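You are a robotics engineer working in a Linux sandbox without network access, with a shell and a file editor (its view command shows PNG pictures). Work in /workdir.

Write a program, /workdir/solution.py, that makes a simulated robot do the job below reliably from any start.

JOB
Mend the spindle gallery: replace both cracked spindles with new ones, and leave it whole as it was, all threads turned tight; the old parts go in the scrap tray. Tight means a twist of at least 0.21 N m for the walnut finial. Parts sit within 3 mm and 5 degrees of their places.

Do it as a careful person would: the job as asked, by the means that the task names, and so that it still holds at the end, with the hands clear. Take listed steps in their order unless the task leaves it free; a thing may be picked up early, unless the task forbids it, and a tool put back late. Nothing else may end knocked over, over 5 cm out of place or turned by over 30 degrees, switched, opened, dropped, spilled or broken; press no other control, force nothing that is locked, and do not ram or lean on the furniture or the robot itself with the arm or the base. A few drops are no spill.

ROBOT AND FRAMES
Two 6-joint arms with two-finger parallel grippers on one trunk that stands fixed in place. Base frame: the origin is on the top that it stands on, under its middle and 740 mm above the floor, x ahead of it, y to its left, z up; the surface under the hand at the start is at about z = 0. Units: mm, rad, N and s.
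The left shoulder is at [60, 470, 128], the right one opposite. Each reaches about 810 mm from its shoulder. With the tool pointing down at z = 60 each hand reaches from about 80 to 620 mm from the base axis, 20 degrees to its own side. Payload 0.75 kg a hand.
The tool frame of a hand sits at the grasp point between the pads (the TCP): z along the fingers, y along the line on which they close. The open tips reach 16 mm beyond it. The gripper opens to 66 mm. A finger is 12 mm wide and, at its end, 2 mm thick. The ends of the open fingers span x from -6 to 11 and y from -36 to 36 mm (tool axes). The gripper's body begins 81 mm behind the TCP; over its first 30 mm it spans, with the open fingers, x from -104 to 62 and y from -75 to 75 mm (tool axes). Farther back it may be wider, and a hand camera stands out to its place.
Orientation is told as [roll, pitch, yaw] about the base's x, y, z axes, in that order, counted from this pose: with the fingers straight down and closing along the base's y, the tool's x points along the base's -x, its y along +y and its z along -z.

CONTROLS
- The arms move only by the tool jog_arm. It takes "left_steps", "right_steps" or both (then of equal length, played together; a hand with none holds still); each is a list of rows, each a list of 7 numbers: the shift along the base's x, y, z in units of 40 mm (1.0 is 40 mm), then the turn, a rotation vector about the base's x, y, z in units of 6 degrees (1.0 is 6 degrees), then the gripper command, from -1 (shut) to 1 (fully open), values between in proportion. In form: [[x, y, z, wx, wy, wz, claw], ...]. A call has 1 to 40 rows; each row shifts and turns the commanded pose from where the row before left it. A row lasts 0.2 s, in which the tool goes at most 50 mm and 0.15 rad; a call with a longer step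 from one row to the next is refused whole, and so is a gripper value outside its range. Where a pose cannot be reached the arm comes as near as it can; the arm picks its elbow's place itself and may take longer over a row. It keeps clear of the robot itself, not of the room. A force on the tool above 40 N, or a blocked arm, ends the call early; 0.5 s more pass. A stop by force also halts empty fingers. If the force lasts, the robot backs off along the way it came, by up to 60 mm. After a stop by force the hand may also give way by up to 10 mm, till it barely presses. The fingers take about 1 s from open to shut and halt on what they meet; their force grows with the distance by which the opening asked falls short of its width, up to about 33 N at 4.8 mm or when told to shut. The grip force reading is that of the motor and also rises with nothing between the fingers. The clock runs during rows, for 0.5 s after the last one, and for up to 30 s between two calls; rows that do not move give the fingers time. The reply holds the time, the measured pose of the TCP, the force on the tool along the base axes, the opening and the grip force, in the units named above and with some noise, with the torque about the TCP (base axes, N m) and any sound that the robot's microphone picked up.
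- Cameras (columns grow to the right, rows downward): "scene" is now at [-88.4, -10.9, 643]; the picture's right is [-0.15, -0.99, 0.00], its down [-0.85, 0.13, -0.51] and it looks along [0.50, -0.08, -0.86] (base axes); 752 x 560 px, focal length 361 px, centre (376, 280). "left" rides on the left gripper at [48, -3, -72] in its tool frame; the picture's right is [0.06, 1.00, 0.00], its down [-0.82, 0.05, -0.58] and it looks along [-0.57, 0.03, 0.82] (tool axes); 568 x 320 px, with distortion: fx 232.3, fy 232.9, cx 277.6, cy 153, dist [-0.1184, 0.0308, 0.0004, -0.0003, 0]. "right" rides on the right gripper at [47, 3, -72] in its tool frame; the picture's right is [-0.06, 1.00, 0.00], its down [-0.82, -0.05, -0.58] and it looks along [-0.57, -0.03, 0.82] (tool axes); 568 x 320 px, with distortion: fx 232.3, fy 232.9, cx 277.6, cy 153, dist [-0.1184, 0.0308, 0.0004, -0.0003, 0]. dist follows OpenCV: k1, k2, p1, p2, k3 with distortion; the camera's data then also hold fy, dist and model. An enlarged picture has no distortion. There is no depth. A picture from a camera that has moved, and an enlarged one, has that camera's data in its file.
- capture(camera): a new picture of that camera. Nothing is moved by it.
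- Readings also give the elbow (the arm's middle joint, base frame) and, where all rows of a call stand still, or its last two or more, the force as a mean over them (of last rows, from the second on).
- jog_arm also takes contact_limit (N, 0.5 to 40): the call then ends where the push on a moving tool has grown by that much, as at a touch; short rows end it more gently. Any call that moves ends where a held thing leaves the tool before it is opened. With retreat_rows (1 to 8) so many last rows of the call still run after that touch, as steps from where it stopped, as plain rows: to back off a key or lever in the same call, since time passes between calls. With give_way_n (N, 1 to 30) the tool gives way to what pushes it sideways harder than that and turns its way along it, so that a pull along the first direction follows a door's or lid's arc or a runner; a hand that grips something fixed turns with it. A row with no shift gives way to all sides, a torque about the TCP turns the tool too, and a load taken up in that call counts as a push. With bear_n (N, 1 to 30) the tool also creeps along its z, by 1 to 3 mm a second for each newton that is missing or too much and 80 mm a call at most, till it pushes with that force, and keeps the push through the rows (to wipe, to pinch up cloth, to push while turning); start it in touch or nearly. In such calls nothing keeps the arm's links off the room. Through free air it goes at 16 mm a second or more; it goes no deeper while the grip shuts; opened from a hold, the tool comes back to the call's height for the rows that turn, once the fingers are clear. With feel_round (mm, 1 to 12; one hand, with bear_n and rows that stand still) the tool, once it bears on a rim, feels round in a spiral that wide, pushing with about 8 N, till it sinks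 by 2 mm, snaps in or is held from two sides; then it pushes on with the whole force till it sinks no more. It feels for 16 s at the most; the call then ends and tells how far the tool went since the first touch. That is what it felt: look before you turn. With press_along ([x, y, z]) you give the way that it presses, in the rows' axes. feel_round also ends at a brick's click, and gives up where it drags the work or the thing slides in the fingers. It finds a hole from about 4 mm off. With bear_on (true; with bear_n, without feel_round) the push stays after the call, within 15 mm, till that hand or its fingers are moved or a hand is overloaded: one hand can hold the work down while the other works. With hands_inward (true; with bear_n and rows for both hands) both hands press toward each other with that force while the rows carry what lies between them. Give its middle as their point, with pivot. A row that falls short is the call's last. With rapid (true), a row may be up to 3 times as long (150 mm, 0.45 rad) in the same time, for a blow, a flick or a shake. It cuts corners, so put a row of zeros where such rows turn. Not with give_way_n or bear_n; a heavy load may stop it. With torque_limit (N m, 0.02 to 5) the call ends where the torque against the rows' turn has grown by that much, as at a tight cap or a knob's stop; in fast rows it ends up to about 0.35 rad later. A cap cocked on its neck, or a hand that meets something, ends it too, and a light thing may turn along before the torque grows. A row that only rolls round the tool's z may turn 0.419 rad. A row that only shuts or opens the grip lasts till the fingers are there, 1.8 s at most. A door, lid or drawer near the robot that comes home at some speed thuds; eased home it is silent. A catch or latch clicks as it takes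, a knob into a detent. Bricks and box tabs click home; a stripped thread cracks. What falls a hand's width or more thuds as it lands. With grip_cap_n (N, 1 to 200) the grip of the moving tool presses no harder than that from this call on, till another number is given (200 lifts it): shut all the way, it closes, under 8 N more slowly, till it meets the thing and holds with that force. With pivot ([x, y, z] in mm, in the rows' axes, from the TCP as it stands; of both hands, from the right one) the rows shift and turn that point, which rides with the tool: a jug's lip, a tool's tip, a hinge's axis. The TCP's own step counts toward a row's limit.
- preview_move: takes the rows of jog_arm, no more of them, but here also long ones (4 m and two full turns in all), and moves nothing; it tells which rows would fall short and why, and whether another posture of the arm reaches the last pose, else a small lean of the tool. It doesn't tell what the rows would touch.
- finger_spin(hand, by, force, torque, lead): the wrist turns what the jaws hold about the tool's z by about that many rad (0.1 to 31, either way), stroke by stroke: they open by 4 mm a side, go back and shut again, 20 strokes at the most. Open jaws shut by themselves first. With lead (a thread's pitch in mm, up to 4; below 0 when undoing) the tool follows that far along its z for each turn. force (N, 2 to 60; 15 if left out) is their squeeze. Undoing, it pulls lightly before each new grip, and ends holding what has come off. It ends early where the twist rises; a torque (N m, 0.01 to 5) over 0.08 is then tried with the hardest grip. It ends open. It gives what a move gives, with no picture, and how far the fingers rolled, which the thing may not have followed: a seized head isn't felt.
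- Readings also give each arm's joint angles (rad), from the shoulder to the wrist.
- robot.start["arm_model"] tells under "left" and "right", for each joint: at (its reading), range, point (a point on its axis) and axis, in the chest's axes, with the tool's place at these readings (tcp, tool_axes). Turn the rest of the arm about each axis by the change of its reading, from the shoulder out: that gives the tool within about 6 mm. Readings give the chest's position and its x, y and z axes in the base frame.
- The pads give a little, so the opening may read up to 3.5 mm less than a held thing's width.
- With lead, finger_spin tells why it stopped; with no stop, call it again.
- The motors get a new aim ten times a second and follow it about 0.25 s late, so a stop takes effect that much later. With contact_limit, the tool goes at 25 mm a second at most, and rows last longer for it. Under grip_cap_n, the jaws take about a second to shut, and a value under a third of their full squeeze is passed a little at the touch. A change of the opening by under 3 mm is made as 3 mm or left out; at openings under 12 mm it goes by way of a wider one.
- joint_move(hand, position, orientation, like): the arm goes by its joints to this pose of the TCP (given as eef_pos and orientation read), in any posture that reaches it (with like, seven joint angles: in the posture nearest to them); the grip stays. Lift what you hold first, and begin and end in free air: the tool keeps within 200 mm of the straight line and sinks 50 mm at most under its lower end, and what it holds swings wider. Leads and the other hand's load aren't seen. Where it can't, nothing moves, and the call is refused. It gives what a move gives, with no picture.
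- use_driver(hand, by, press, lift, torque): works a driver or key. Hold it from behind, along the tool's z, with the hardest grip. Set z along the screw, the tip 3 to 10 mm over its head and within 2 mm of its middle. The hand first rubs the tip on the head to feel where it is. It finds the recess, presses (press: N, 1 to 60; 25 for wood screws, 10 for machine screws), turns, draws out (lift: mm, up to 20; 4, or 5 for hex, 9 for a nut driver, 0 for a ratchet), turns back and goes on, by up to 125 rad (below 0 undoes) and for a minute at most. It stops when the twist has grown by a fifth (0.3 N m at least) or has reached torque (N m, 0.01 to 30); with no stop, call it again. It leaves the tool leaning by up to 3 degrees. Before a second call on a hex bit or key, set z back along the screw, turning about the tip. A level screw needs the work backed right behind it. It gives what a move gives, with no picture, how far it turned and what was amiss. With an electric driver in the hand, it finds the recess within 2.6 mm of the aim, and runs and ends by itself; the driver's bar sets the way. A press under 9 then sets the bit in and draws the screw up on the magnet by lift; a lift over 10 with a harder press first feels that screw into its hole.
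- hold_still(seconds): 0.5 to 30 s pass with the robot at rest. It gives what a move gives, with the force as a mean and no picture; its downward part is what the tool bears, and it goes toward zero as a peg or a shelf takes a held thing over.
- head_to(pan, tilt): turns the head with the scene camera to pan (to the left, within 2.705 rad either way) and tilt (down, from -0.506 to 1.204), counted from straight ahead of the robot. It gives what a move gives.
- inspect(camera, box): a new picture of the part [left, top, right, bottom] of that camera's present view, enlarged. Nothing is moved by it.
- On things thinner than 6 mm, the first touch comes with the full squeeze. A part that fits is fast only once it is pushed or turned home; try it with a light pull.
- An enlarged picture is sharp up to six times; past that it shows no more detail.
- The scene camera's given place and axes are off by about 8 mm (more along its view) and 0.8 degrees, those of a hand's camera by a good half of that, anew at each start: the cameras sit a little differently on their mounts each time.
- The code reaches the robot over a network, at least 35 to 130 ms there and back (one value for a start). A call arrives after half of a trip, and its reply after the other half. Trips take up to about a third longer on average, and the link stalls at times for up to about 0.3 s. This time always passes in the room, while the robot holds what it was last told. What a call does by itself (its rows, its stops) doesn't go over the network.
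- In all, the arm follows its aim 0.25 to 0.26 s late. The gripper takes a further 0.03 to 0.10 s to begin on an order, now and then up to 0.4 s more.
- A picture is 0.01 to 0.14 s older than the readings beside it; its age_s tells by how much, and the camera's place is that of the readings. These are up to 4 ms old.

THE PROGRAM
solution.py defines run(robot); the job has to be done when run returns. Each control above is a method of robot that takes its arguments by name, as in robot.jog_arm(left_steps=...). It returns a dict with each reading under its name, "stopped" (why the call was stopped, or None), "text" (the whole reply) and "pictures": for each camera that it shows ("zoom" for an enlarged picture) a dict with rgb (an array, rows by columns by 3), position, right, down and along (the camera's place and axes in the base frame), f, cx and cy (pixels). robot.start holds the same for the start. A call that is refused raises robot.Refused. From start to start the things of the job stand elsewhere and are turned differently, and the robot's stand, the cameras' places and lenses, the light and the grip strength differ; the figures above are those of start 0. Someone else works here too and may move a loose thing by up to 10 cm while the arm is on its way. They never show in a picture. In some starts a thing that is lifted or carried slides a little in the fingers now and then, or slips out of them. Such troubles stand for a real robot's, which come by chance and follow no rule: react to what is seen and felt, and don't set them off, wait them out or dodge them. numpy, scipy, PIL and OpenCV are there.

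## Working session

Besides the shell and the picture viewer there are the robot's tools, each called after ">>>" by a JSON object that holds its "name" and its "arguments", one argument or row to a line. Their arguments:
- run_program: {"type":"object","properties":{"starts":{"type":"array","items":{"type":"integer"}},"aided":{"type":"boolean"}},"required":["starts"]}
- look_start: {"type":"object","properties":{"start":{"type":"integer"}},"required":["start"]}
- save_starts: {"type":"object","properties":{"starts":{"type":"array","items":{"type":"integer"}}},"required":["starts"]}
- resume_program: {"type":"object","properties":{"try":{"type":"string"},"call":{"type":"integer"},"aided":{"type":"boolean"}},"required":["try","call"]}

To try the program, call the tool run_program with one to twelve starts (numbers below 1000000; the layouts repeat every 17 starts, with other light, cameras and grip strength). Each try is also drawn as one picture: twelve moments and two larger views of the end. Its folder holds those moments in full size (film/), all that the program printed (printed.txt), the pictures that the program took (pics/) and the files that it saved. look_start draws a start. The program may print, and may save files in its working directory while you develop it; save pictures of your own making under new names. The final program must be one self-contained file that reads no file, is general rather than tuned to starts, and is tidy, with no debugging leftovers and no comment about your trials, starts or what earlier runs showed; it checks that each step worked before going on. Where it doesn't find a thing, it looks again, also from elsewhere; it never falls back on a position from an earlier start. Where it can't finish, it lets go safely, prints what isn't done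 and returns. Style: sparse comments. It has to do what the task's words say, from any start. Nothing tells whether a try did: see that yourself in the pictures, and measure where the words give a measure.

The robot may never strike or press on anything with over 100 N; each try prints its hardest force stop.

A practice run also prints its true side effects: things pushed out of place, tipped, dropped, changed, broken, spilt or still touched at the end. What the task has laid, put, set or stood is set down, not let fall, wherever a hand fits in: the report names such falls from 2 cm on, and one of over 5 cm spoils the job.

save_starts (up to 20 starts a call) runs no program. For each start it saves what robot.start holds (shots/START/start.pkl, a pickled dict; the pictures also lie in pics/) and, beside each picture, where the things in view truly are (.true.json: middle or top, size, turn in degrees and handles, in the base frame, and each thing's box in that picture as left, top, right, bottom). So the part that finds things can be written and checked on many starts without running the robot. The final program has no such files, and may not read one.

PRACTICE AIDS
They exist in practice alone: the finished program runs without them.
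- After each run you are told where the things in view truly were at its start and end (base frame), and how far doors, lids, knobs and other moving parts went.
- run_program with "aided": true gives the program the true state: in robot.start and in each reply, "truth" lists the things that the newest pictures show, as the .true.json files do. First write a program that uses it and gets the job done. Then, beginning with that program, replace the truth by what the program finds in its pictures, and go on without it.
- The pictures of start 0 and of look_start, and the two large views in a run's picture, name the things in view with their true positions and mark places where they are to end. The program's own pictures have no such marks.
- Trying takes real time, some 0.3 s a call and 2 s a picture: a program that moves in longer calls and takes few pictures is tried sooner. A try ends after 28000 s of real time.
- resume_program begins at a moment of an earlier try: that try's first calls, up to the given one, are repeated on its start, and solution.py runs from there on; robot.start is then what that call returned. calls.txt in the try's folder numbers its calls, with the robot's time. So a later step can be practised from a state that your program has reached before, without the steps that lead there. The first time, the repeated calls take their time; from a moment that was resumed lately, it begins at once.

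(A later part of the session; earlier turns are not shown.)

View /tmp/a.png

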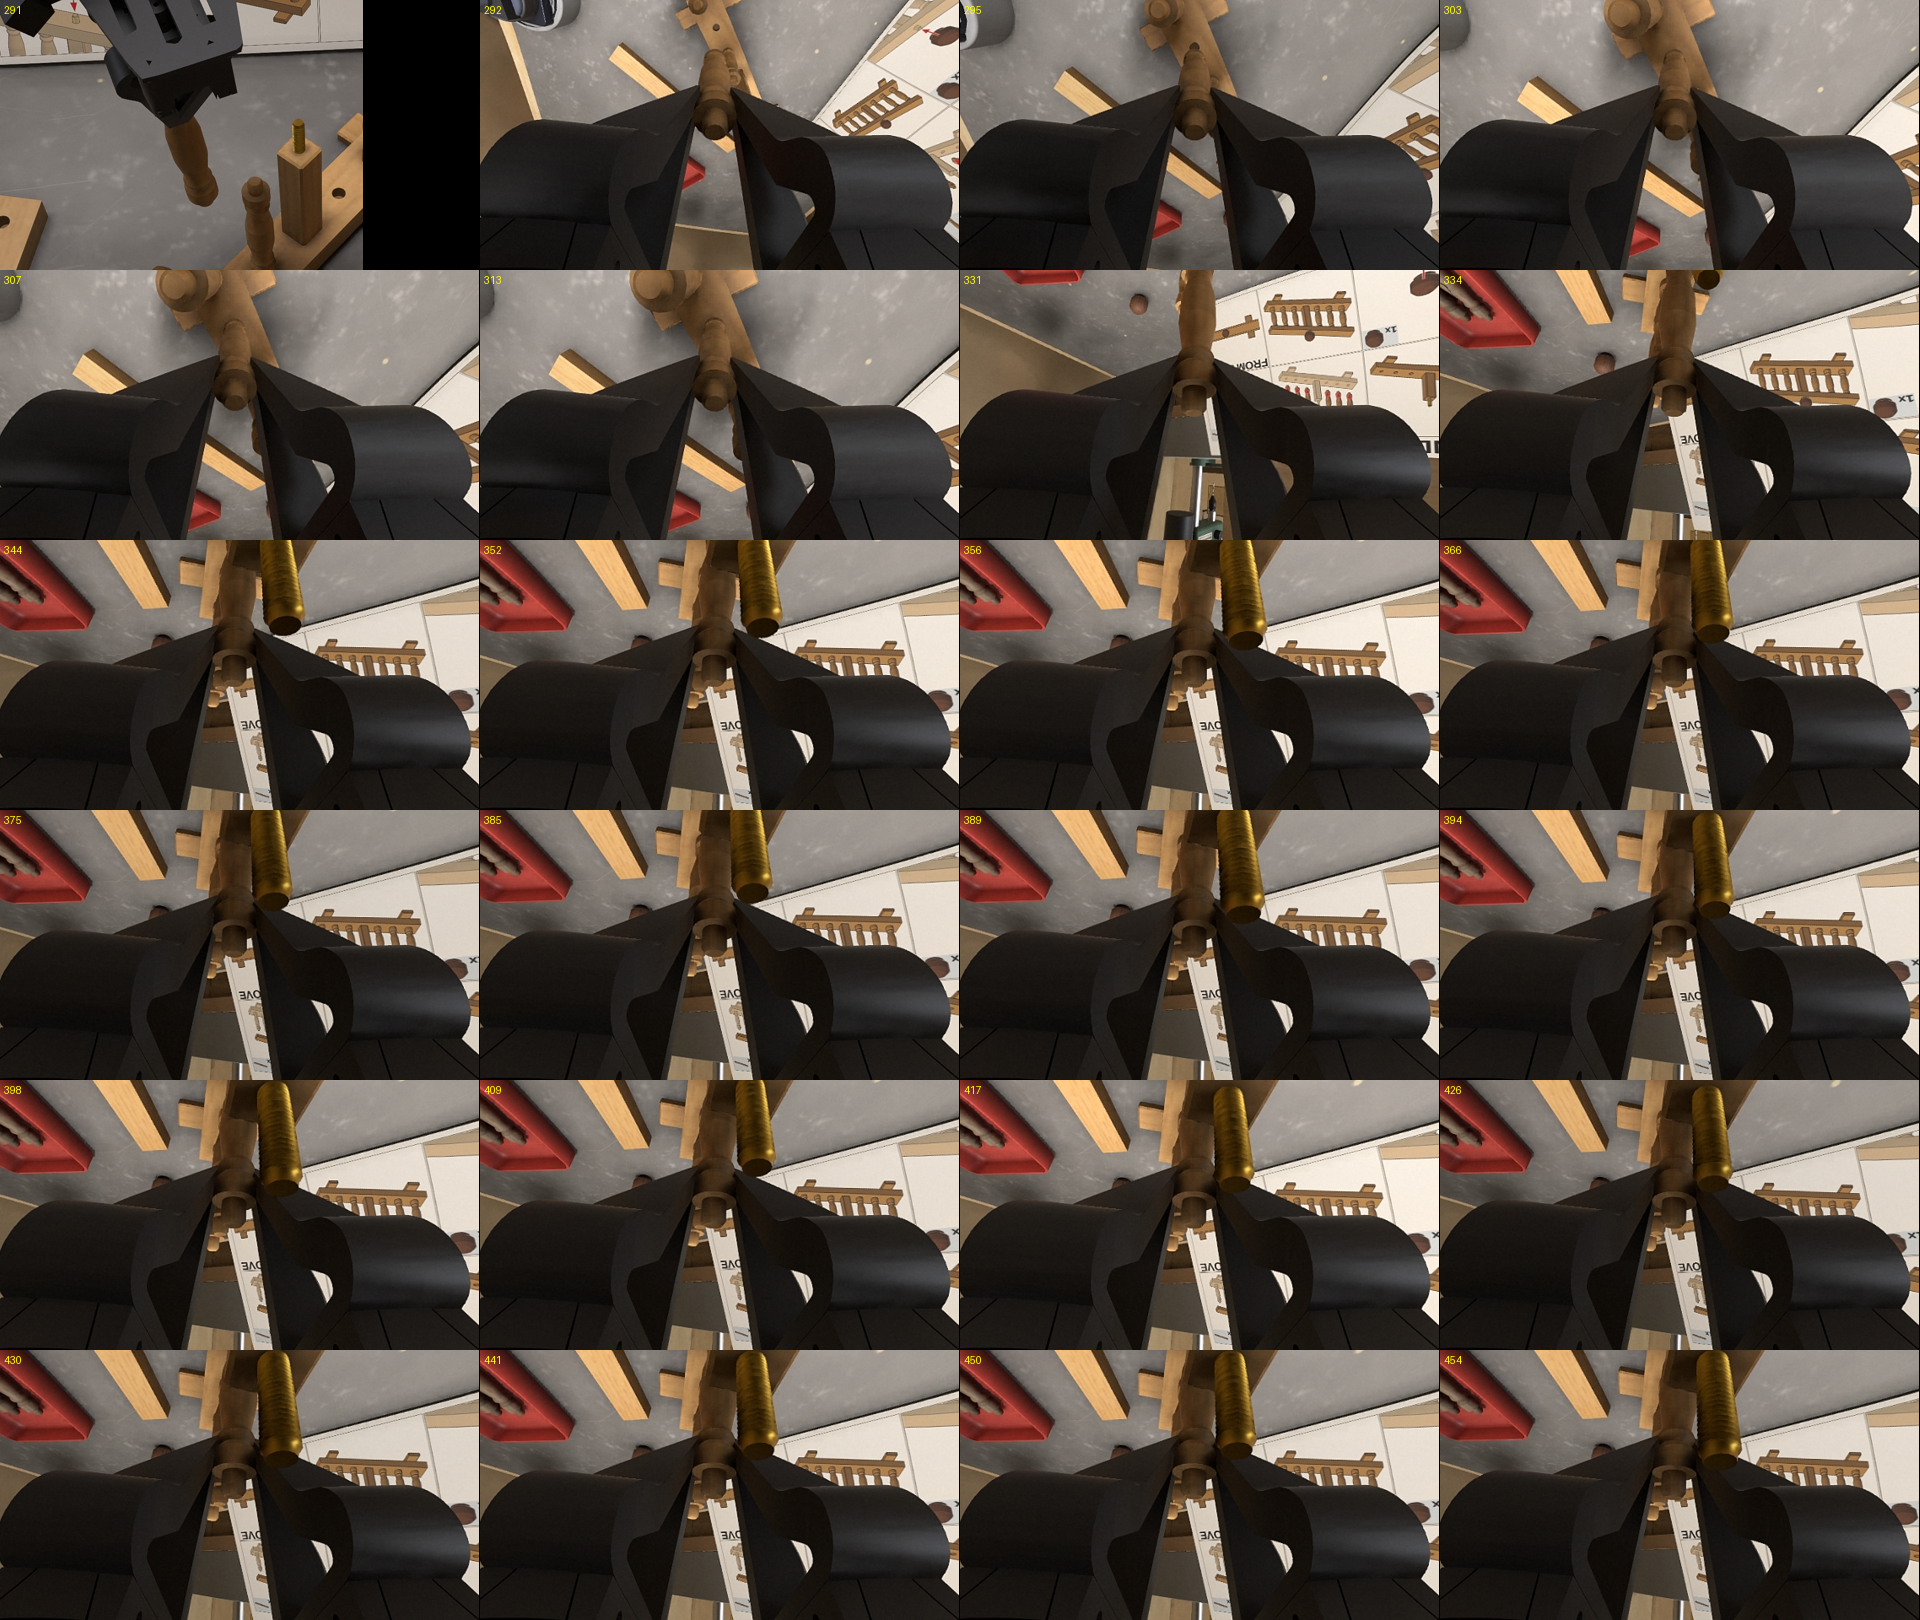

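```bash
cd /workdir; ls; wc -l src/*.py; sed -n 1,330p src/f_job.py
```

```text
__pycache__
dev
mont.py
pics
runs
shots
solution.py
src
src_v1
src_v10
src_v11
src_v2
src_v3
src_v4
src_v5
src_v6
src_v7
src_v8
src_v9
start0
    78 src/a2_parts.py
   250 src/a_geom.py
   429 src/b_vision.py
   290 src/c_arm.py
   196 src/d2_seek.py
   232 src/d_find.py
   199 src/e_hand.py
   697 src/f_job.py
  2371 total


# ---------------------------------------------------------------- the job

FINIAL_GRIP, RAIL_GRIP, COLLAR_GRIP = 22.5, 19.0, 104.0
LEANS = [a * DEG for a in (0, 10, 20, 30, -10)]
ROLL_LIMIT = 2.85
PITCH, SURELY_ON, THREAD_LENGTH = 1.25, 6.9, 7.5
TIGHT = 0.37  # N m as the motors read it, friction included
MOST_STEPS, MOST_TROUBLES = 90, 8


class Repair(Handler):
    def __init__(self, robot):
        super().__init__(robot)
        self.cracked, self.spares, self.stud_arm = [], [], self.left
        self.home = np.eye(4)
        self.in_doubt, self.calibrated, self.tight, self.done = True, False, False, False
        for arm in self.arms:
            self.find_fingers(arm, robot.start["pictures"][arm.side])

    # ------------------------------------------------------------ what is where

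    def back_off(self, arm):
        """Take the hand up and out of the way, with what it still holds."""
        for part in self.held(arm):
            if arm.width < 3:
                part.attach(None)
                self.belief.fix(part)
                arm.load = 0.0
                say("LOST", part.name, part.at, arm.hand.at)  #D
        if self.held(arm):
            self.unthread(arm)
        elif arm.claw == -1:
            arm.press(0)
            arm.grip(arm.width + 20)
        if not self.held(arm) and self.clearance(arm, arm.q) < 20:
            arm.move(arm.hand.T @ pose(-UP * 45), step=5.0, learn=False)
        if arm.hand.at[2] < 250:
            self.lift(arm, 270 - arm.hand.at[2])

    def take_stock(self):
        """Clear the hands away and see afresh where everything is."""
        arms = sorted(self.arms, key=lambda a: len(self.held(a)))
        for arm in arms:
            self.back_off(arm)
        self.park(*arms)
        self.overview()
        before = self.base.T
        for thing in [self.base, self.holder, self.tray, self.leaflet] + [p for p in self.parts if p.parent is None]:
            found = self.locate(thing)
            if not found and thing in self.cracked:  # the gallery can be mended without it
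                self.parts.remove(thing)
            elif not found and thing is not self.leaflet:
                raise Trouble(f"the {thing.name} is nowhere to be seen")
            if thing is self.base and np.linalg.norm(thing.at - before[:3, 3]) > 25:
                self.home = thing.T @ inv(before) @ self.home
        for part in self.strays:
            self.settle_stray(part)
        for arm in self.arms:
            for part in self.held(arm):
                self.check_hold(arm, part, 5, 12)
        self.in_doubt = False

    def settle_stray(self, part):
        """A part that has come to rest in its right place needs no picking up."""
        at = apply(inv(self.base.world), part.at) - UP * RAIL_TOP
        inside = apply(inv(self.tray.world), apply(part.world, surface(part)))
        if part is self.finial and np.linalg.norm(at - UP * 6) < 6:
            part.attach(self.base, self.base.world @ pose(UP * (RAIL_TOP + at[2])))
            self.belief.reset(part, spread(0, 0, 0, 1.5))
            self.forget(part)
        elif part in self.cracked and (np.abs(inside.mean(0)) < [60, 90, 30]).all() and inside[:, 2].max() < 45:
            part.attach(self.tray)
            self.belief.reset(part, flat(3, 2))
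            self.forget(part)

    def gallery_box(self):
        return apply(self.base.world, grid((-160, 160), (-50, 50), (0, 180)))

    def survey(self):
        """Measure the gallery, and find the two new spindles in their holder."""
        self.fit([self.view(around=self.gallery_box())], self.group(self.base))
        spares = [Node("spindle", pose((x, y, HOLDER_TOP - TENON)), SPINDLE, self.holder) for x, y in HOLDER_SLOTS]
        for view in self.views_of(apply(self.holder.world, grid((-100, 100), (-50, 50), (0, 130)))):
            self.fit([view], [self.holder])
            shares = {}
            for spare in spares:
                outline = Outline(view, [spare])
                offset, clear = outline.search(view.project(outline.placed(outline.P)), 2.0)
                shares[spare] = ((np.abs(offset) < 2.0) & (clear > 0.25)).sum() / max(40, len(offset))
            print("   spares", np.array(list(shares.values())))  #D
            best = sorted(spares, key=shares.get)[-2:]
            if shares[best[0]] > 0.55:
                break
        else:
            raise Trouble("there are no two new spindles to be seen")
        self.spares, self.parts = best, self.parts + best
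        self.fit([view], self.group(self.holder))
        self.stud_arm = max(self.arms, key=lambda a: self.upright_reach(a, self.base.at))

    def calibrate(self):
        """Measure the joint errors of each free arm afresh, on the whole gallery."""
        self.calibrated = True
        for arm in (self.other(self.stud_arm), self.stud_arm):
            if not self.held(arm) and self.hover(self.gallery_box(), 250, arms=[arm]):
                saved = self.belief.save()
                arm.hand.nudge(-arm.error)
                self.belief.reset(arm.hand, JOINT_DOUBT)
                if not self.look(arm, self.base):
                    self.belief.restore(saved)

    def find_cracked(self):
        """The two spindles that are greyer than the others."""
        for view in self.views_of(self.gallery_box()):
            self.fit([view], self.group(self.base))
            warmth = {}
            for spindle in self.spindles.values():
                P = apply(spindle.world, grid((-3, 0, 3), (-3, 0, 3), np.arange(30, 112, 6.0)))
                uv = view.project(P)
                seen = view.sees(uv) & ~hidden(P, view.camera.at, [t for t in self.group(self.base) if t is not spindle])
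                if seen.sum() > 10:
                    r, _, b = view.read(view.smooth, uv[seen]).T + 4
                    warmth[spindle] = np.median(np.log(r / b))
            print("   warmth", np.array(list(warmth.values())))  #D
            order = sorted(warmth, key=warmth.get)
            if len(order) > 3 and np.argmax(np.diff([warmth[s] for s in order])) == 1:
                self.cracked = order[:2]
                for spindle in self.cracked:
                    spindle.colour = "weathered"
                return
        raise Trouble("the cracked spindles cannot be told from the sound ones")

    def check_result(self):
        for view in self.views_of(self.gallery_box()):
            fit = self.fit([view], self.group(self.base))
            if fit and all(fit.agrees(part) for part in self.group(self.base)):
                self.done = True
                return self.park(*self.arms)
        raise Trouble("the gallery does not look whole")

    # ------------------------------------------------------------ the gallery

    def upright_reach(self, arm, p):
        """By how many mm the arm can work upright over the place p."""
        out = (p - arm.shoulder)[..., :2]
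        reach = np.linalg.norm(out, axis=-1)
        inward = np.arccos(out[..., 0] / reach) - arm.error[0]
        return np.minimum(np.minimum(533 - reach, reach - 230), (INWARD_LIMIT - 0.015 - inward) * reach)

    def spare_reach(self, arm, shift=0.0):
        """By how many mm the work on a gallery shifted that way is within reach, with this arm at the stud."""
        slots = [x for x in SLOTS if self.spindles[x] in self.cracked and not self.swapped()]
        return np.min([self.upright_reach(arm, self.base.at + shift)] +
                      [self.upright_reach(self.left, self.slot(x) + shift) + 110 for x in slots], axis=0)

    def carry_gallery(self, arm, shift, swing=0.0):
        """Take the whole gallery by its finial, or else its stud, and set it down a little further on."""
        base = self.base
        top, size = (UP * (RAIL_TOP + FINIAL_GRIP), 33) if self.finial.parent is base else (UP * (STUD_TOP + 8), 8)

        def grasp(yaw, lean):
            return grasp_at(base.at + top, yaw, lean, 8 * np.sin(lean))

        options = ((yaw, lean * DEG) for lean in (0, 8, 16, 24, 32) for yaw in turns(arm.azimuth(base.at))
                   if arm.spare(shifted(grasp(yaw + swing, lean * DEG), shift + UP * 25)) > 8)
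        option = self.choose(arm, options, grasp, size + 22, [self.finial, base], 25, 1.5)
        self.reach_for(arm, base, lambda: grasp(*option), size + 22)
        self.shut_on(arm, base, size)
        start = arm.hand.T
        end = shifted(about(base.at, UP * swing) @ start, shift)
        try:
            arm.load = WEIGHT[base.name]
            arm.move(shifted(start, UP * 10), step=2.0, learn=False)
            arm.move(shifted(end, UP * 10), step=4.0, learn=False)
            arm.move(end, step=1.5, learn=False)
        finally:
            arm.load = 0.0
            moved = arm.hand.T @ inv(start) @ shifted(base.T, top)
            base.T = pose(moved[:3, 3] * [1, 1, 0], yaw=yaw_of(moved))
            self.belief.loosen(base, flat(4, 3))
        arm.move(shifted(end, -UP * 2), step=1.5, learn=False)
        arm.grip(size + 25)
        self.lift(arm, 45)
        self.find(arm, base)
        print("   carried", shift, base.at, yaw_of(base.T) / DEG)  #D

    def free_shifts(self, shifts, swing=0.0):
        """Those of these shifts that take the gallery past everything else."""
        room = room_map([t for t in self.placed if t is not self.base], 3)
        outline = np.vstack([grid(np.linspace(-150, 150, 16), (-22, 22), [0.0]), grid((-126, -98, 98, 126), (-48, 48), [0.0])])
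        gaps = [on_map(room, apply(self.base.world @ pose(yaw=k * swing), outline) + k * shifts[:, None]).min(1)
                for k in (0, 0.25, 0.5, 0.75, 1)]
        return shifts[np.min(gaps, axis=0) >= np.minimum(20, gaps[0] - 2)]

    def bring_within_reach(self):
        shifts = self.free_shifts(grid(np.arange(-160, 161, 5.0), np.arange(-160, 161, 5.0), [0.0]))
        arms = self.arms if self.finial.parent is self.base else [self.stud_arm]
        ways = [(shift, arm) for arm in arms for shift in shifts[self.spare_reach(arm, shifts) > 25]]
        if not ways:
            raise Trouble("the gallery cannot be brought within reach")
        shift, self.stud_arm = min(ways, key=lambda way: np.linalg.norm(way[0]))
        if shift.any():
            self.carry_gallery(self.stud_arm, shift)

    def way_home(self):
        return self.home[:3, 3] - self.base.at, wrap(yaw_of(self.home) - yaw_of(self.base.T))

    def put_back(self):
        shift, swing = self.way_home()
        shifts = self.free_shifts(shift * np.linspace(0.85, 0.25, 7)[:, None], swing)
        if not len(shifts):
            raise Trouble("the gallery's way back is not free")
        self.carry_gallery(self.stud_arm, shifts[0], swing)

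    # ------------------------------------------------------------ the finial

    def finial_grasp(self, arm, twist, offset=0.0):
        T = tool_pose(self.finial.at + UP * FINIAL_GRIP, arm.azimuth(self.finial.at))
        q = arm.solve(T)
        if q is None:
            raise OutOfReach("the finial is out of reach")
        return T @ pose(yaw=twist - arm.spin * q[5]) @ pose([-offset, 0, 0])

    def finial_height(self):
        return apply(inv(self.base.world), self.finial.at)[2] - RAIL_TOP

    def regrip(self, arm, twist, offset=0.0):
        """Take the finial on its stud afresh, with the wrist at this angle."""
        if np.linalg.norm(arm.hand.at - self.finial.at - UP * FINIAL_GRIP) > 12:
            self.reach_for(arm, self.finial, lambda: self.finial_grasp(arm, 0.0, offset), 55)
        elif arm.claw == -1:
            arm.press(0)
            arm.grip(52)
        if abs(twist - arm.twist) > 0.05:
            arm.roll(twist - arm.twist, 0.4)
        self.belief.loosen(self.finial, spread(0, 0, 0, 0.1))
        self.belief.loosen(self.base, flat(1.0, 1.0))
        self.settle(arm, self.finial, lambda: self.finial_grasp(arm, twist, offset), 0.8)
        self.shut_on(arm, self.finial, 33)

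    def stroke(self, arm, angle, step, torque, force=3.5):
        """Turn the finial on its stud, bearing down so that the gallery stays put."""
        arm.press(force)
        before = arm.twist
        angle = np.clip(angle, -37 * step, 37 * step)  # one call, as each call takes the twist it starts with for zero
        stopped = arm.roll(angle, step, torque_limit=torque)
        self.finial.T = shifted(self.finial.T, UP * PITCH * (before - arm.twist) / (2 * np.pi))
        print("   stroke %.2f" % self.finial_height(), self.base.at, "%.1f" % (yaw_of(self.base.T) / DEG), arm.torque, "%.2f" % arm.twist)  #D
        return stopped

    def comes_off(self, arm):
        """Pull a little, and see whether the finial leaves the gallery behind."""
        finial, base = self.finial, self.base
        arm.press(0)
        self.belief.loosen(finial, spread(0, 0, 0, 0.5))
        self.belief.loosen(base, flat(1.0, 1.0))
        self.find(arm, base)
        before, start, saved = self.finial_height(), arm.hand.T, self.belief.save()
        self.own(arm, finial)
        self.lift(arm, 8)
        rise = arm.hand.at[2] - start[2, 3]
        base.T = shifted(base.T, UP * rise / 2)
        self.belief.loosen(base, spread(1, 0.5, 1, 4))
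        self.belief.loosen(finial, spread(0, 0, 0, 2))
        seen = self.look(arm, base)
        print("   pull", before, self.finial_height(), rise, base.at)  #D
        if seen and self.finial_height() > before + 3 and base.at[2] < 2:
            base.T = pose(base.at * [1, 1, 0], yaw=yaw_of(base.T))
            self.belief.reset(base, flat(1.5, 0.5))
            return True
        arm.load = 0.0
        arm.move(shifted(start, -UP * 4), step=2.0, learn=False)
        self.belief.restore(saved)
        return False

    def unscrew(self):
        arm = self.stud_arm
        self.regrip(arm, 0.0, PAD_MIDDLE)
        self.stroke(arm, -1.0, 0.05, 0.6, 5)
        for _ in range(16):
            self.regrip(arm, ROLL_LIMIT)
            height = self.finial_height()
            last = height > SURELY_ON - 0.3
            angle = ROLL_LIMIT + arm.twist
            self.stroke(arm, -(angle if last else min(angle, (SURELY_ON - height) / PITCH * 2 * np.pi)), 0.3, 0.2)
            if last and self.comes_off(arm):
                return self.lift(arm, 20)
        raise Trouble("the finial does not come off")

    def set_finial_aside(self, arm):
        """Stand it on the bench, leaving room for the handrail."""
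        rail, user, reserved = self.rail, self.stud_arm, []
        if rail.parent is self.base and not self.swapped():
            reserved = [Node(rail.name, self.spot_for(user, rail, inv(grasp_at(UP * RAIL_GRIP, 0.0)), user), RAIL)]
        self.put_aside(arm, self.finial, user, reserved)

    def lower_in(self, arm, part, seat, over, top, watch, depth=5.0, then=None):
        """Lower a held part past the height at which it meets its seat. over(h) holds it h above the seat."""
        lead = np.zeros(3)

        def offset():
            return part.at - apply(self.base.world, seat)

        def inside():
            self.belief.loosen(part, in_fingers(part, 0.5, 0.7, 0.2))
            watch()
            print("   lower", part.name, top, attempt, before, offset(), "tilt %.1f" % (tilt_of(part.world) / DEG))  #D
            return offset()[2] < top - max(1.8, np.hypot(*offset()[:2]))

        for attempt in range(8):
            for _ in range(3):
                arm.home(shifted(over(top + 2.5), lead), 0.45)
                watch()
                if np.hypot(*(offset() - lead)[:2]) < 0.6 and abs(offset()[2] - top - 2.5) < 1.5:
                    break
            before = offset()  #D
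            arm.move(shifted(over(top - depth), lead), step=1.2, learn=False)
            entered, miss = inside(), offset() * [1, 1, 0]
            if then and (entered or np.linalg.norm(miss) < 1.8):
                then(attempt)
                entered = inside()
            if entered:
                return
            lead = lead - 0.6 * miss if np.linalg.norm(miss - lead) > 1 else 1.3 * heading(2.4 * attempt)
            lead = lead / max(1, np.linalg.norm(lead) / 2.5)
            self.unthread(arm)
            arm.move(shifted(arm.hand.T, UP * 4), step=2.0, learn=False)
        self.misfits += 1
        raise Trouble(f"the {part.name} does not go in")
```

```bash
cd /workdir; sed -n 330,800p src/f_job.py
```

```text
        raise Trouble(f"the {part.name} does not go in")

    def unthread(self, arm):
        """Turn back a held finial that may have caught the thread."""
        stud = apply(self.base.world, UP * STUD_TOP)
        if self.finial in self.held(arm) and np.linalg.norm(self.finial.at - stud) < 8 and arm.twist > 0:
            arm.press(0)
            if arm.roll(-ROLL_LIMIT - arm.twist, 0.153, torque_limit=0.14):  # at the thread's start it takes the gallery along
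                self.belief.loosen(self.base, flat(1, 8))
                self.lift(arm, 8)
                arm.roll(-ROLL_LIMIT - arm.twist, 0.2, torque_limit=0.14)

    def start_thread(self, arm):
        part = self.finial

        def over(height):
            p = apply(self.base.world, UP * (RAIL_TOP + height))
            q = arm.solve(upright_at(part.T, p, arm.azimuth(p)))
            if q is None:
                raise OutOfReach("the stud is out of reach")
            return upright_at(part.T, p, arm.azimuth(p) + ROLL_LIMIT + arm.spin * q[5])

        def first_turn(attempt):
            arm.press(min(4.0 + 2 * attempt, 9))
            arm.roll(ROLL_LIMIT - arm.twist, 0.2, torque_limit=0.2)

        self.park(self.other(arm))
        self.travel(arm, self.above(arm, over(10) @ pose([-30, 0, 0]), 40))
        self.belief.loosen(part, in_fingers(part, 1.5, 2))
        if not self.look(arm, self.base):
            self.find(arm, self.base, more=[self.view(around=self.gallery_box())])
        if not self.well_held(part):
            return
        arm.move(self.above(arm, over(10), 15), over(16))
        self.lower_in(arm, part, UP * RAIL_TOP, over, STUD_TOP - RAIL_TOP, lambda: self.find(arm, self.base), 5, first_turn)
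        truth(self.robot, "base", "finial")  #D
        height = THREAD_LENGTH - PITCH * (arm.twist + ROLL_LIMIT) / (2 * np.pi)
        self.disown(arm, part, self.base, pose(UP * (RAIL_TOP + height)))
        self.belief.loosen(part, spread(0, 0, 0, 0.4))

    def screw_down(self):
        arm = self.stud_arm
        for _ in range(14):
            self.regrip(arm, -ROLL_LIMIT)
            stopped = self.stroke(arm, ROLL_LIMIT - arm.twist, 0.25 if self.finial_height() > 2 else 0.1, 0.13)
            if stopped and self.finial_height() < 1.5 and self.tighten(arm):
                self.tight = True
                return self.lift(arm, 45)
        raise Trouble("the finial does not come tight")

    def tighten(self, arm):
        """Turn on in small steps till the wrist feels the wanted twist, and open the fingers under that load."""
        self.regrip(arm, 0.0, PAD_MIDDLE)
        arm.press(5)
        for _ in range(40):
            arm.roll(0.04, 0.04)
            print("   twist %.2f" % arm.twist, arm.torque, arm.width)  #D
            if arm.torque[2] > TIGHT:
                arm.grip(60)
                arm.press(0)
                return True
        return False

    # ------------------------------------------------------------ the handrail

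    def rail_ends(self, arm):
        """The two ways round to hold the handrail; first the one that spares the wrist at the gallery."""
        return sorted((0, np.pi), key=lambda a: abs(wrap(yaw_of(self.base.T) + a - arm.azimuth(self.base.at))))

    def take_rail(self):
        arm, rail = self.stud_arm, self.rail
        G, = self.choose(arm, [(grasp_at(UP * RAIL_GRIP, a),) for a in self.rail_ends(arm)], lambda G: rail.world @ G, 55,
                         self.group(rail.chain()[-1]))
        self.take(arm, rail, G, 32)

    def seat_rail(self, arm):
        rail = self.rail

        def over(height, aside=0.0):
            return self.base.world @ pose([0, aside, RAIL_SEAT + height], yaw=end) @ inv(rail.T)

        def watch():
            self.belief.loosen(self.base, flat(0.5, 0.2))
            self.find(arm, self.base, more=[self.view(around=self.gallery_box())])

        end = np.pi * (abs(wrap(tool_yaw(self.base.world @ inv(rail.T)) - arm.azimuth(self.base.at))) > 2.7)
        self.park(self.other(arm))
        self.travel(arm, self.above(arm, over(30, 60 * np.sign(apply(inv(self.base.world), arm.shoulder)[1])), 20))
        self.belief.loosen(rail, in_fingers(rail, 2, 1.5, 0.3))
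        self.find(arm, self.base)
        if not self.well_held(rail):
            return
        arm.move(self.above(arm, over(30), 12), over(33))
        for top in (STUD_TOP - RAIL_SEAT, TENON):
            self.lower_in(arm, rail, UP * RAIL_SEAT, over, top, watch, 6)
        self.push_home(arm, rail, pose(UP * RAIL_SEAT, yaw=end), over, watch)
        truth(self.robot, "base", "handrail")  #D

    def push_home(self, arm, part, seat, over, watch):
        """Bring a part that has entered its seat all the way down, see that it is, and let go."""
        for force in (4, 8, 14):
            arm.move(over(-2), step=1.5, learn=False)
            arm.press(force)
            self.belief.loosen(part, in_fingers(part, 0.7, 0.7))
            watch()
            off = inv(self.base.world @ seat) @ part.world
            print("   home", part.name, off[:3, 3], tilt_of(off) / DEG)  #D
            if off[2, 3] < 2.2 and tilt_of(off) < (1.2 if part is self.rail else 4) * DEG:
                self.let_go(arm, part, OPENING[part.name], self.base, seat)
                return self.lift(arm, 45)
        self.misfits += 1
        raise Trouble(f"the {part.name} does not go all the way down")

    # ------------------------------------------------------------ the spindles

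    def slot(self, x):
        return apply(self.base.world, [x, 0, BASE_TOP - TENON])

    def empty_slots(self):
        filled = [p.T[0, 3] for p in self.parts if p.name == "spindle" and p.parent is self.base]
        return [x for x in SLOTS if x not in filled]

    def aslant_first(self, options):
        """Options that begin with a yaw; those go first from which the camera sees past the neighbouring spindles."""
        return sorted(options, key=lambda o: abs(wrap(o[0] - yaw_of(self.base.T), np.pi)) < 28 * DEG)

    def collar_grasp(self, foot, part, leans=LEANS):
        """The yaw and lean with which the left hand holds a spindle that stands there."""
        p = foot + UP * COLLAR_GRIP
        options = self.aslant_first([(yaw, lean) for lean in leans for yaw in turns(self.left.azimuth(p), 10)])
        return self.choose(self.left, options, lambda *o: grasp_at(p, *o), 36, [part], 30, 8)

    def pull(self, part, leans=LEANS):
        yaw, lean = self.collar_grasp(part.at, part, leans)
        self.take(self.left, part, grasp_at(UP * COLLAR_GRIP, yaw - yaw_of(part.world), lean), 18)

    def take_spare(self):
        """Take a new spindle with a lean that also suits the slot it is meant for."""
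        part, leans = next(s for s in self.spares if s.parent is self.holder), list(LEANS)
        while True:
            _, lean = self.collar_grasp(self.slot(self.empty_slots()[0]), part, leans)
            with contextlib.suppress(OutOfReach):
                self.collar_grasp(part.at, part, [lean])
                break
            leans.remove(lean)
        self.pull(part, [lean])

    def scrap(self, part):
        arm, tray = self.right, self.tray

        def lying(across, end, height):
            T = tray.world @ pose([across, 0, 13.5 + height], yaw=end) @ LYING @ pose(-middle(part))
            return min((T @ pose(yaw=a) @ inv(part.T) for a in turns(0, 2)), key=lean_of)

        def free(*option):
            P = apply(lying(*option) @ part.T, surface(part))
            return all(thing.distance(P).min() > 1 for thing in self.group(tray))

        ends = sorted((-np.pi / 2, np.pi / 2), key=lambda a: abs(wrap(tool_yaw(lying(0, a, 0)) - arm.azimuth(tray.at))))
        places = itertools.product((0, 10, 20), (0, 0.4, -0.4), (-17, 17, -28, 28, 0), ends)
        options = ((x, end + swing, height) for height, swing, x, end in places if free(x, end + swing, height))
        self.park(self.left)
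        across, end, height = self.choose(arm, options, lying, 27, [part], 25, 3)
        self.travel(arm, lying(across, end, height + 80))
        self.belief.loosen(part, in_fingers(part, 2, 3))
        self.find(arm, tray)
        arm.home(lying(across, end, height + 16), 1.5)
        self.find(arm, tray)
        arm.move(lying(across, end, height + 2), step=2.0, learn=False)
        print("   down", apply(inv(tray.world), apply(part.world, middle(part))))  #D
        self.let_go(arm, part, 27, tray, inv(tray.world) @ part.world)
        self.belief.loosen(part, spread(8, 0, 5, 1.5))
        self.lift(arm, 60)
        if not self.look(arm, part):
            part.attach(None)
            raise Trouble("the spindle is not to be seen in the tray")

    def insert(self, part):
        arm, x = self.left, self.empty_slots()[0]
        self.park(self.right)
        yaw, = self.choose(arm, self.aslant_first([(y,) for y in turns(arm.azimuth(self.slot(x)), 5)]),
                           lambda y: upright_at(part.T, self.slot(x), y), 36, [part], 30, 8)

        def over(height):
            return upright_at(part.T, self.slot(x) + UP * height, yaw)

        def watch():
            around = apply(part.world, grid((-45, 45), (-45, 45), (0, 20)))
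            self.find(arm, self.base, around, [self.view(around=np.vstack([around, around + UP * 70]))])

        self.travel(arm, self.above(arm, over(TENON), 130))
        self.belief.loosen(part, in_fingers(part, 3, 3))
        self.find(arm, self.base, more=[self.view(around=self.surroundings(part))])
        arm.move(self.above(arm, over(TENON), 115), self.above(arm, over(TENON), 35))
        watch()
        arm.move(over(TENON + 15), over(TENON + 5))
        seat = pose([x, 0, BASE_TOP - TENON])
        self.lower_in(arm, part, seat[:3, 3], over, TENON, watch, 6)
        self.push_home(arm, part, seat, over, watch)

    # ------------------------------------------------------------ parts that lie or are held the wrong way

    def grasps(self, arm, part):
        """Ways for an arm to hold a part: a rank (0 suits its next use), the tool's pose in its frame, its width."""
        mine = arm is self.stud_arm
        if part is self.finial:
            return [(3 * (not mine) + abs(lean) / 30, tool_pose(middle(part), yaw, lean * DEG) @ pose(-UP * 6), 33)
                    for lean in (0, 10, -10, 20, -20, 32, -32, 52, -52, 70, -70, 90) for yaw in turns()]
        if part is self.rail:
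            faces = zip((0, 4, 8, 4) if mine else (8, 0, 4, 0), range(4), (32, 18, 32, 18))
            return [(rank + abs(abs(x) - (0 if mine else 60)) / 60 + abs(lean) / 30 + 0.3 * second * mine,
                     rolled(part, k * np.pi / 2) @ grasp_at((x, 0, 9), end, lean * DEG, 11), size)
                    for rank, k, size in faces for x in (0, 60, -60, 105, -105)
                    for second, end in enumerate(self.rail_ends(arm)) for lean in (0, 18, -18, 34)]
        ranks = {54: 2, 101.5: 1} if arm is self.left else {54: 0, 101.5: 1}
        kinds = [(rank + abs(slant) / 20, height, (90 + slant) * DEG * side, 7.5) for height, rank in ranks.items()
                 for slant in (0, 18, -18, 33, -33) for side in ((1, -1) if height > 54 else (1,))]
        if arm is self.left:
            kinds.append((0, COLLAR_GRIP, self.collar_grasp(self.slot(self.empty_slots()[0]), part)[1], 0))
        return [(rank, rolled(part, end) @ grasp_at(UP * height, yaw, lean, short), 18)
                for rank, height, lean, short in kinds for end in (0, np.pi) for yaw in turns()]

    def pick_up(self, part):
        ways, tips = {arm: [] for arm in self.arms}, np.vstack(hand_parts(OPENING[part.name])[:2])
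        for arm in self.arms:
            for rank, G, size in self.grasps(arm, part):
                T = part.world @ G
                sunk = max(0.0, 1 - apply(T, tips)[:, 2].min())
                if lean_of(T) < 42 * DEG and abs(T[2, 1]) < 0.3 and sunk < 4:
                    cost = rank + 0.5 * lean_of(T) + 3 * abs(T[2, 1]) + 0.05 * abs(wrap(tool_yaw(T) - arm.azimuth(part.at)))
                    ways[arm].append((cost, G @ pose(-UP * sunk / np.cos(lean_of(T))), size))
            ways[arm].sort(key=lambda way: way[0])
        for arm in sorted((arm for arm in self.arms if ways[arm]), key=lambda arm: ways[arm][0][0]):
            try:
                _, G, size = self.choose(arm, ways[arm], lambda _, G, size: part.world @ G, OPENING[part.name], [part], 25, 6)
            except OutOfReach:
                continue
            say("   pick", arm.side, part.name, G[:3, 3], G[:3, 2], "lean %.0f" % (lean_of(part.world @ G) / DEG))  #D
            return self.take(arm, part, G, size)
        self.make_room(part)

    def make_room(self, part):
        """Move the gallery away from a part that neither hand can get at."""
        at, base = apply(part.world, middle(part)), self.base
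        shifts = self.free_shifts(np.array([size * heading(a) for size in (0, 30, 45, 60) for a in turns()]))
        shifts = shifts[self.upright_reach(self.stud_arm, base.at + shifts) > -30]
        gaps = base.distance(at - shifts)
        P = apply(part.world, surface(part))
        rides = P[:, 2].min() > 4 and base.distance(P).min() < 25
        if rides or not base.distance(at[None])[0] + 10 < gaps.max(initial=0) < 190:
            raise Trouble(f"neither hand can get at the {part.name}")
        say("   make room", shifts[gaps.argmax()], base.distance(at[None]), gaps.max())  #D
        self.carry_gallery(self.stud_arm, shifts[gaps.argmax()])
        self.in_doubt = True

    def pass_on(self, arm, part):
        self.hand_over(arm, part, self.grasps(self.other(arm), part))

    # ------------------------------------------------------------ the order of work

    def swapped(self):
        gone = [s.parent is self.tray or s not in self.parts for s in self.cracked]
        return bool(gone) and all(gone) and not self.empty_slots()

    def well_held(self, part):
        """Whether the finial or the handrail sits straight enough in the fingers to go on the stud."""
        tool, (lean, offset) = inv(part.T), (6, 4) if part is self.finial else (12, 20)
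        print("   held", part.name, "%.1f" % (lean_of(tool) / DEG), tool[:3, 3])  #D
        return lean_of(tool) < lean * DEG and np.hypot(*tool[:2, 3]) < offset

    def step_with(self, arm, part):
        """What is to be done with a part in this hand."""
        if self.badly_held is part:
            return self.pass_on, arm, part
        from_above, fits = lean_of(inv(part.T)) < 50 * DEG, self.misfits < 2
        due = fits and self.swapped() and arm is self.stud_arm and self.spare_reach(arm) > 0 and self.well_held(part)
        if part is self.finial:
            return (self.start_thread if due and self.rail.parent is self.base else self.set_finial_aside), arm
        if part is self.rail and arm is self.stud_arm and from_above:
            return (self.seat_rail, arm) if due else (self.put_aside, arm, part, arm)
        if part in self.spares and arm is self.left and from_above and fits:
            return self.insert, part
        if part in self.cracked and arm is self.right:
            return self.scrap, part
        return self.pass_on, arm, part

    def next_step(self):
        """What is to be done next, as a method and its arguments."""
        base, rail, finial = self.base, self.rail, self.finial
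        if self.in_doubt or not self.spares:
            return (self.take_stock if self.in_doubt else self.survey),
        if not self.calibrated:
            return self.calibrate,
        for arm in self.arms:
            for part in self.held(arm):
                return self.step_with(arm, part)
        if self.strays:
            return self.pick_up, self.strays[0]
        if self.tight:
            shift, swing = self.way_home()
            return (self.put_back if np.linalg.norm(shift) > 30 or abs(swing) > 15 * DEG else self.check_result),
        if self.spare_reach(self.stud_arm) < (13 if finial.parent is base and not self.cracked else 0):
            return self.bring_within_reach,
        if not self.swapped():
            if finial.parent is base:
                return self.unscrew,
            if rail.parent is base:
                return self.take_rail,
            if not self.cracked:
                return self.find_cracked,
            old = [s for s in self.cracked if s.parent is base]
            return (self.pull, old[0]) if old else (self.take_spare,)
        if rail.parent is not base:
            return self.take_rail,
        return (self.screw_down,) if finial.parent is base else (self.pick_up, finial)

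    def undone(self):
        old = sum(s.parent is not self.tray for s in self.cracked) if self.cracked else 2
        points = {f"{old} cracked spindle(s) not in the scrap tray": old,
                  "new spindles not in the gallery": not self.spares or any(s.parent is not self.base for s in self.spares),
                  "handrail not on the gallery": self.rail.parent is not self.base,
                  "finial not screwed tight": not self.tight,
                  "gallery not seen whole and in its place": not self.done}
        return [point for point, is_open in points.items() if is_open]

    def give_up(self):
        """Put down what the hands hold, and take them away."""
        for arm in self.arms:
                self.back_off(arm)
                for part in self.held(arm):
                    self.put_aside(arm, part, arm)
                for part in self.held(arm):
                    arm.touch_down(arm.hand.at[2])
                    self.let_go(arm, part, OPEN_WIDTH, None, part.world)
                self.back_off(arm)
                self.park(arm)
        print("Not done:", "; ".join(self.undone()))

    def work(self):
        """Go step by step; after any trouble, see afresh how things stand and go on from there."""
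        troubles = []
        for _ in range(MOST_STEPS):
            self.chosen = []
            try:
                step, *arguments = self.next_step()
                print("STEP", step.__name__, self.robot.n)  #D
                checkpoint(self, "%03d_%s" % (self.robot.n, step.__name__))  #D
                step(*arguments)
            except Exception as trouble:
                print("Trouble:", trouble)
                say("TROUBLE", self.robot.n, step.__name__, repr(trouble))  #D
                print(traceback.format_exc())  #D
                self.in_doubt, self.shunned = True, self.shunned + self.chosen
                self.calibrated &= str(trouble) not in troubles
                troubles.append(str(trouble))
                if isinstance(trouble, OutOfReach):
                    self.badly_held = next((part for arm in self.arms for part in self.held(arm)), None)
            if self.done or len(troubles) > MOST_TROUBLES:
                break
        if self.undone():
            say("GIVING UP", self.undone())  #D
            self.give_up()


def run(robot):
    Repair(robot).work()
```

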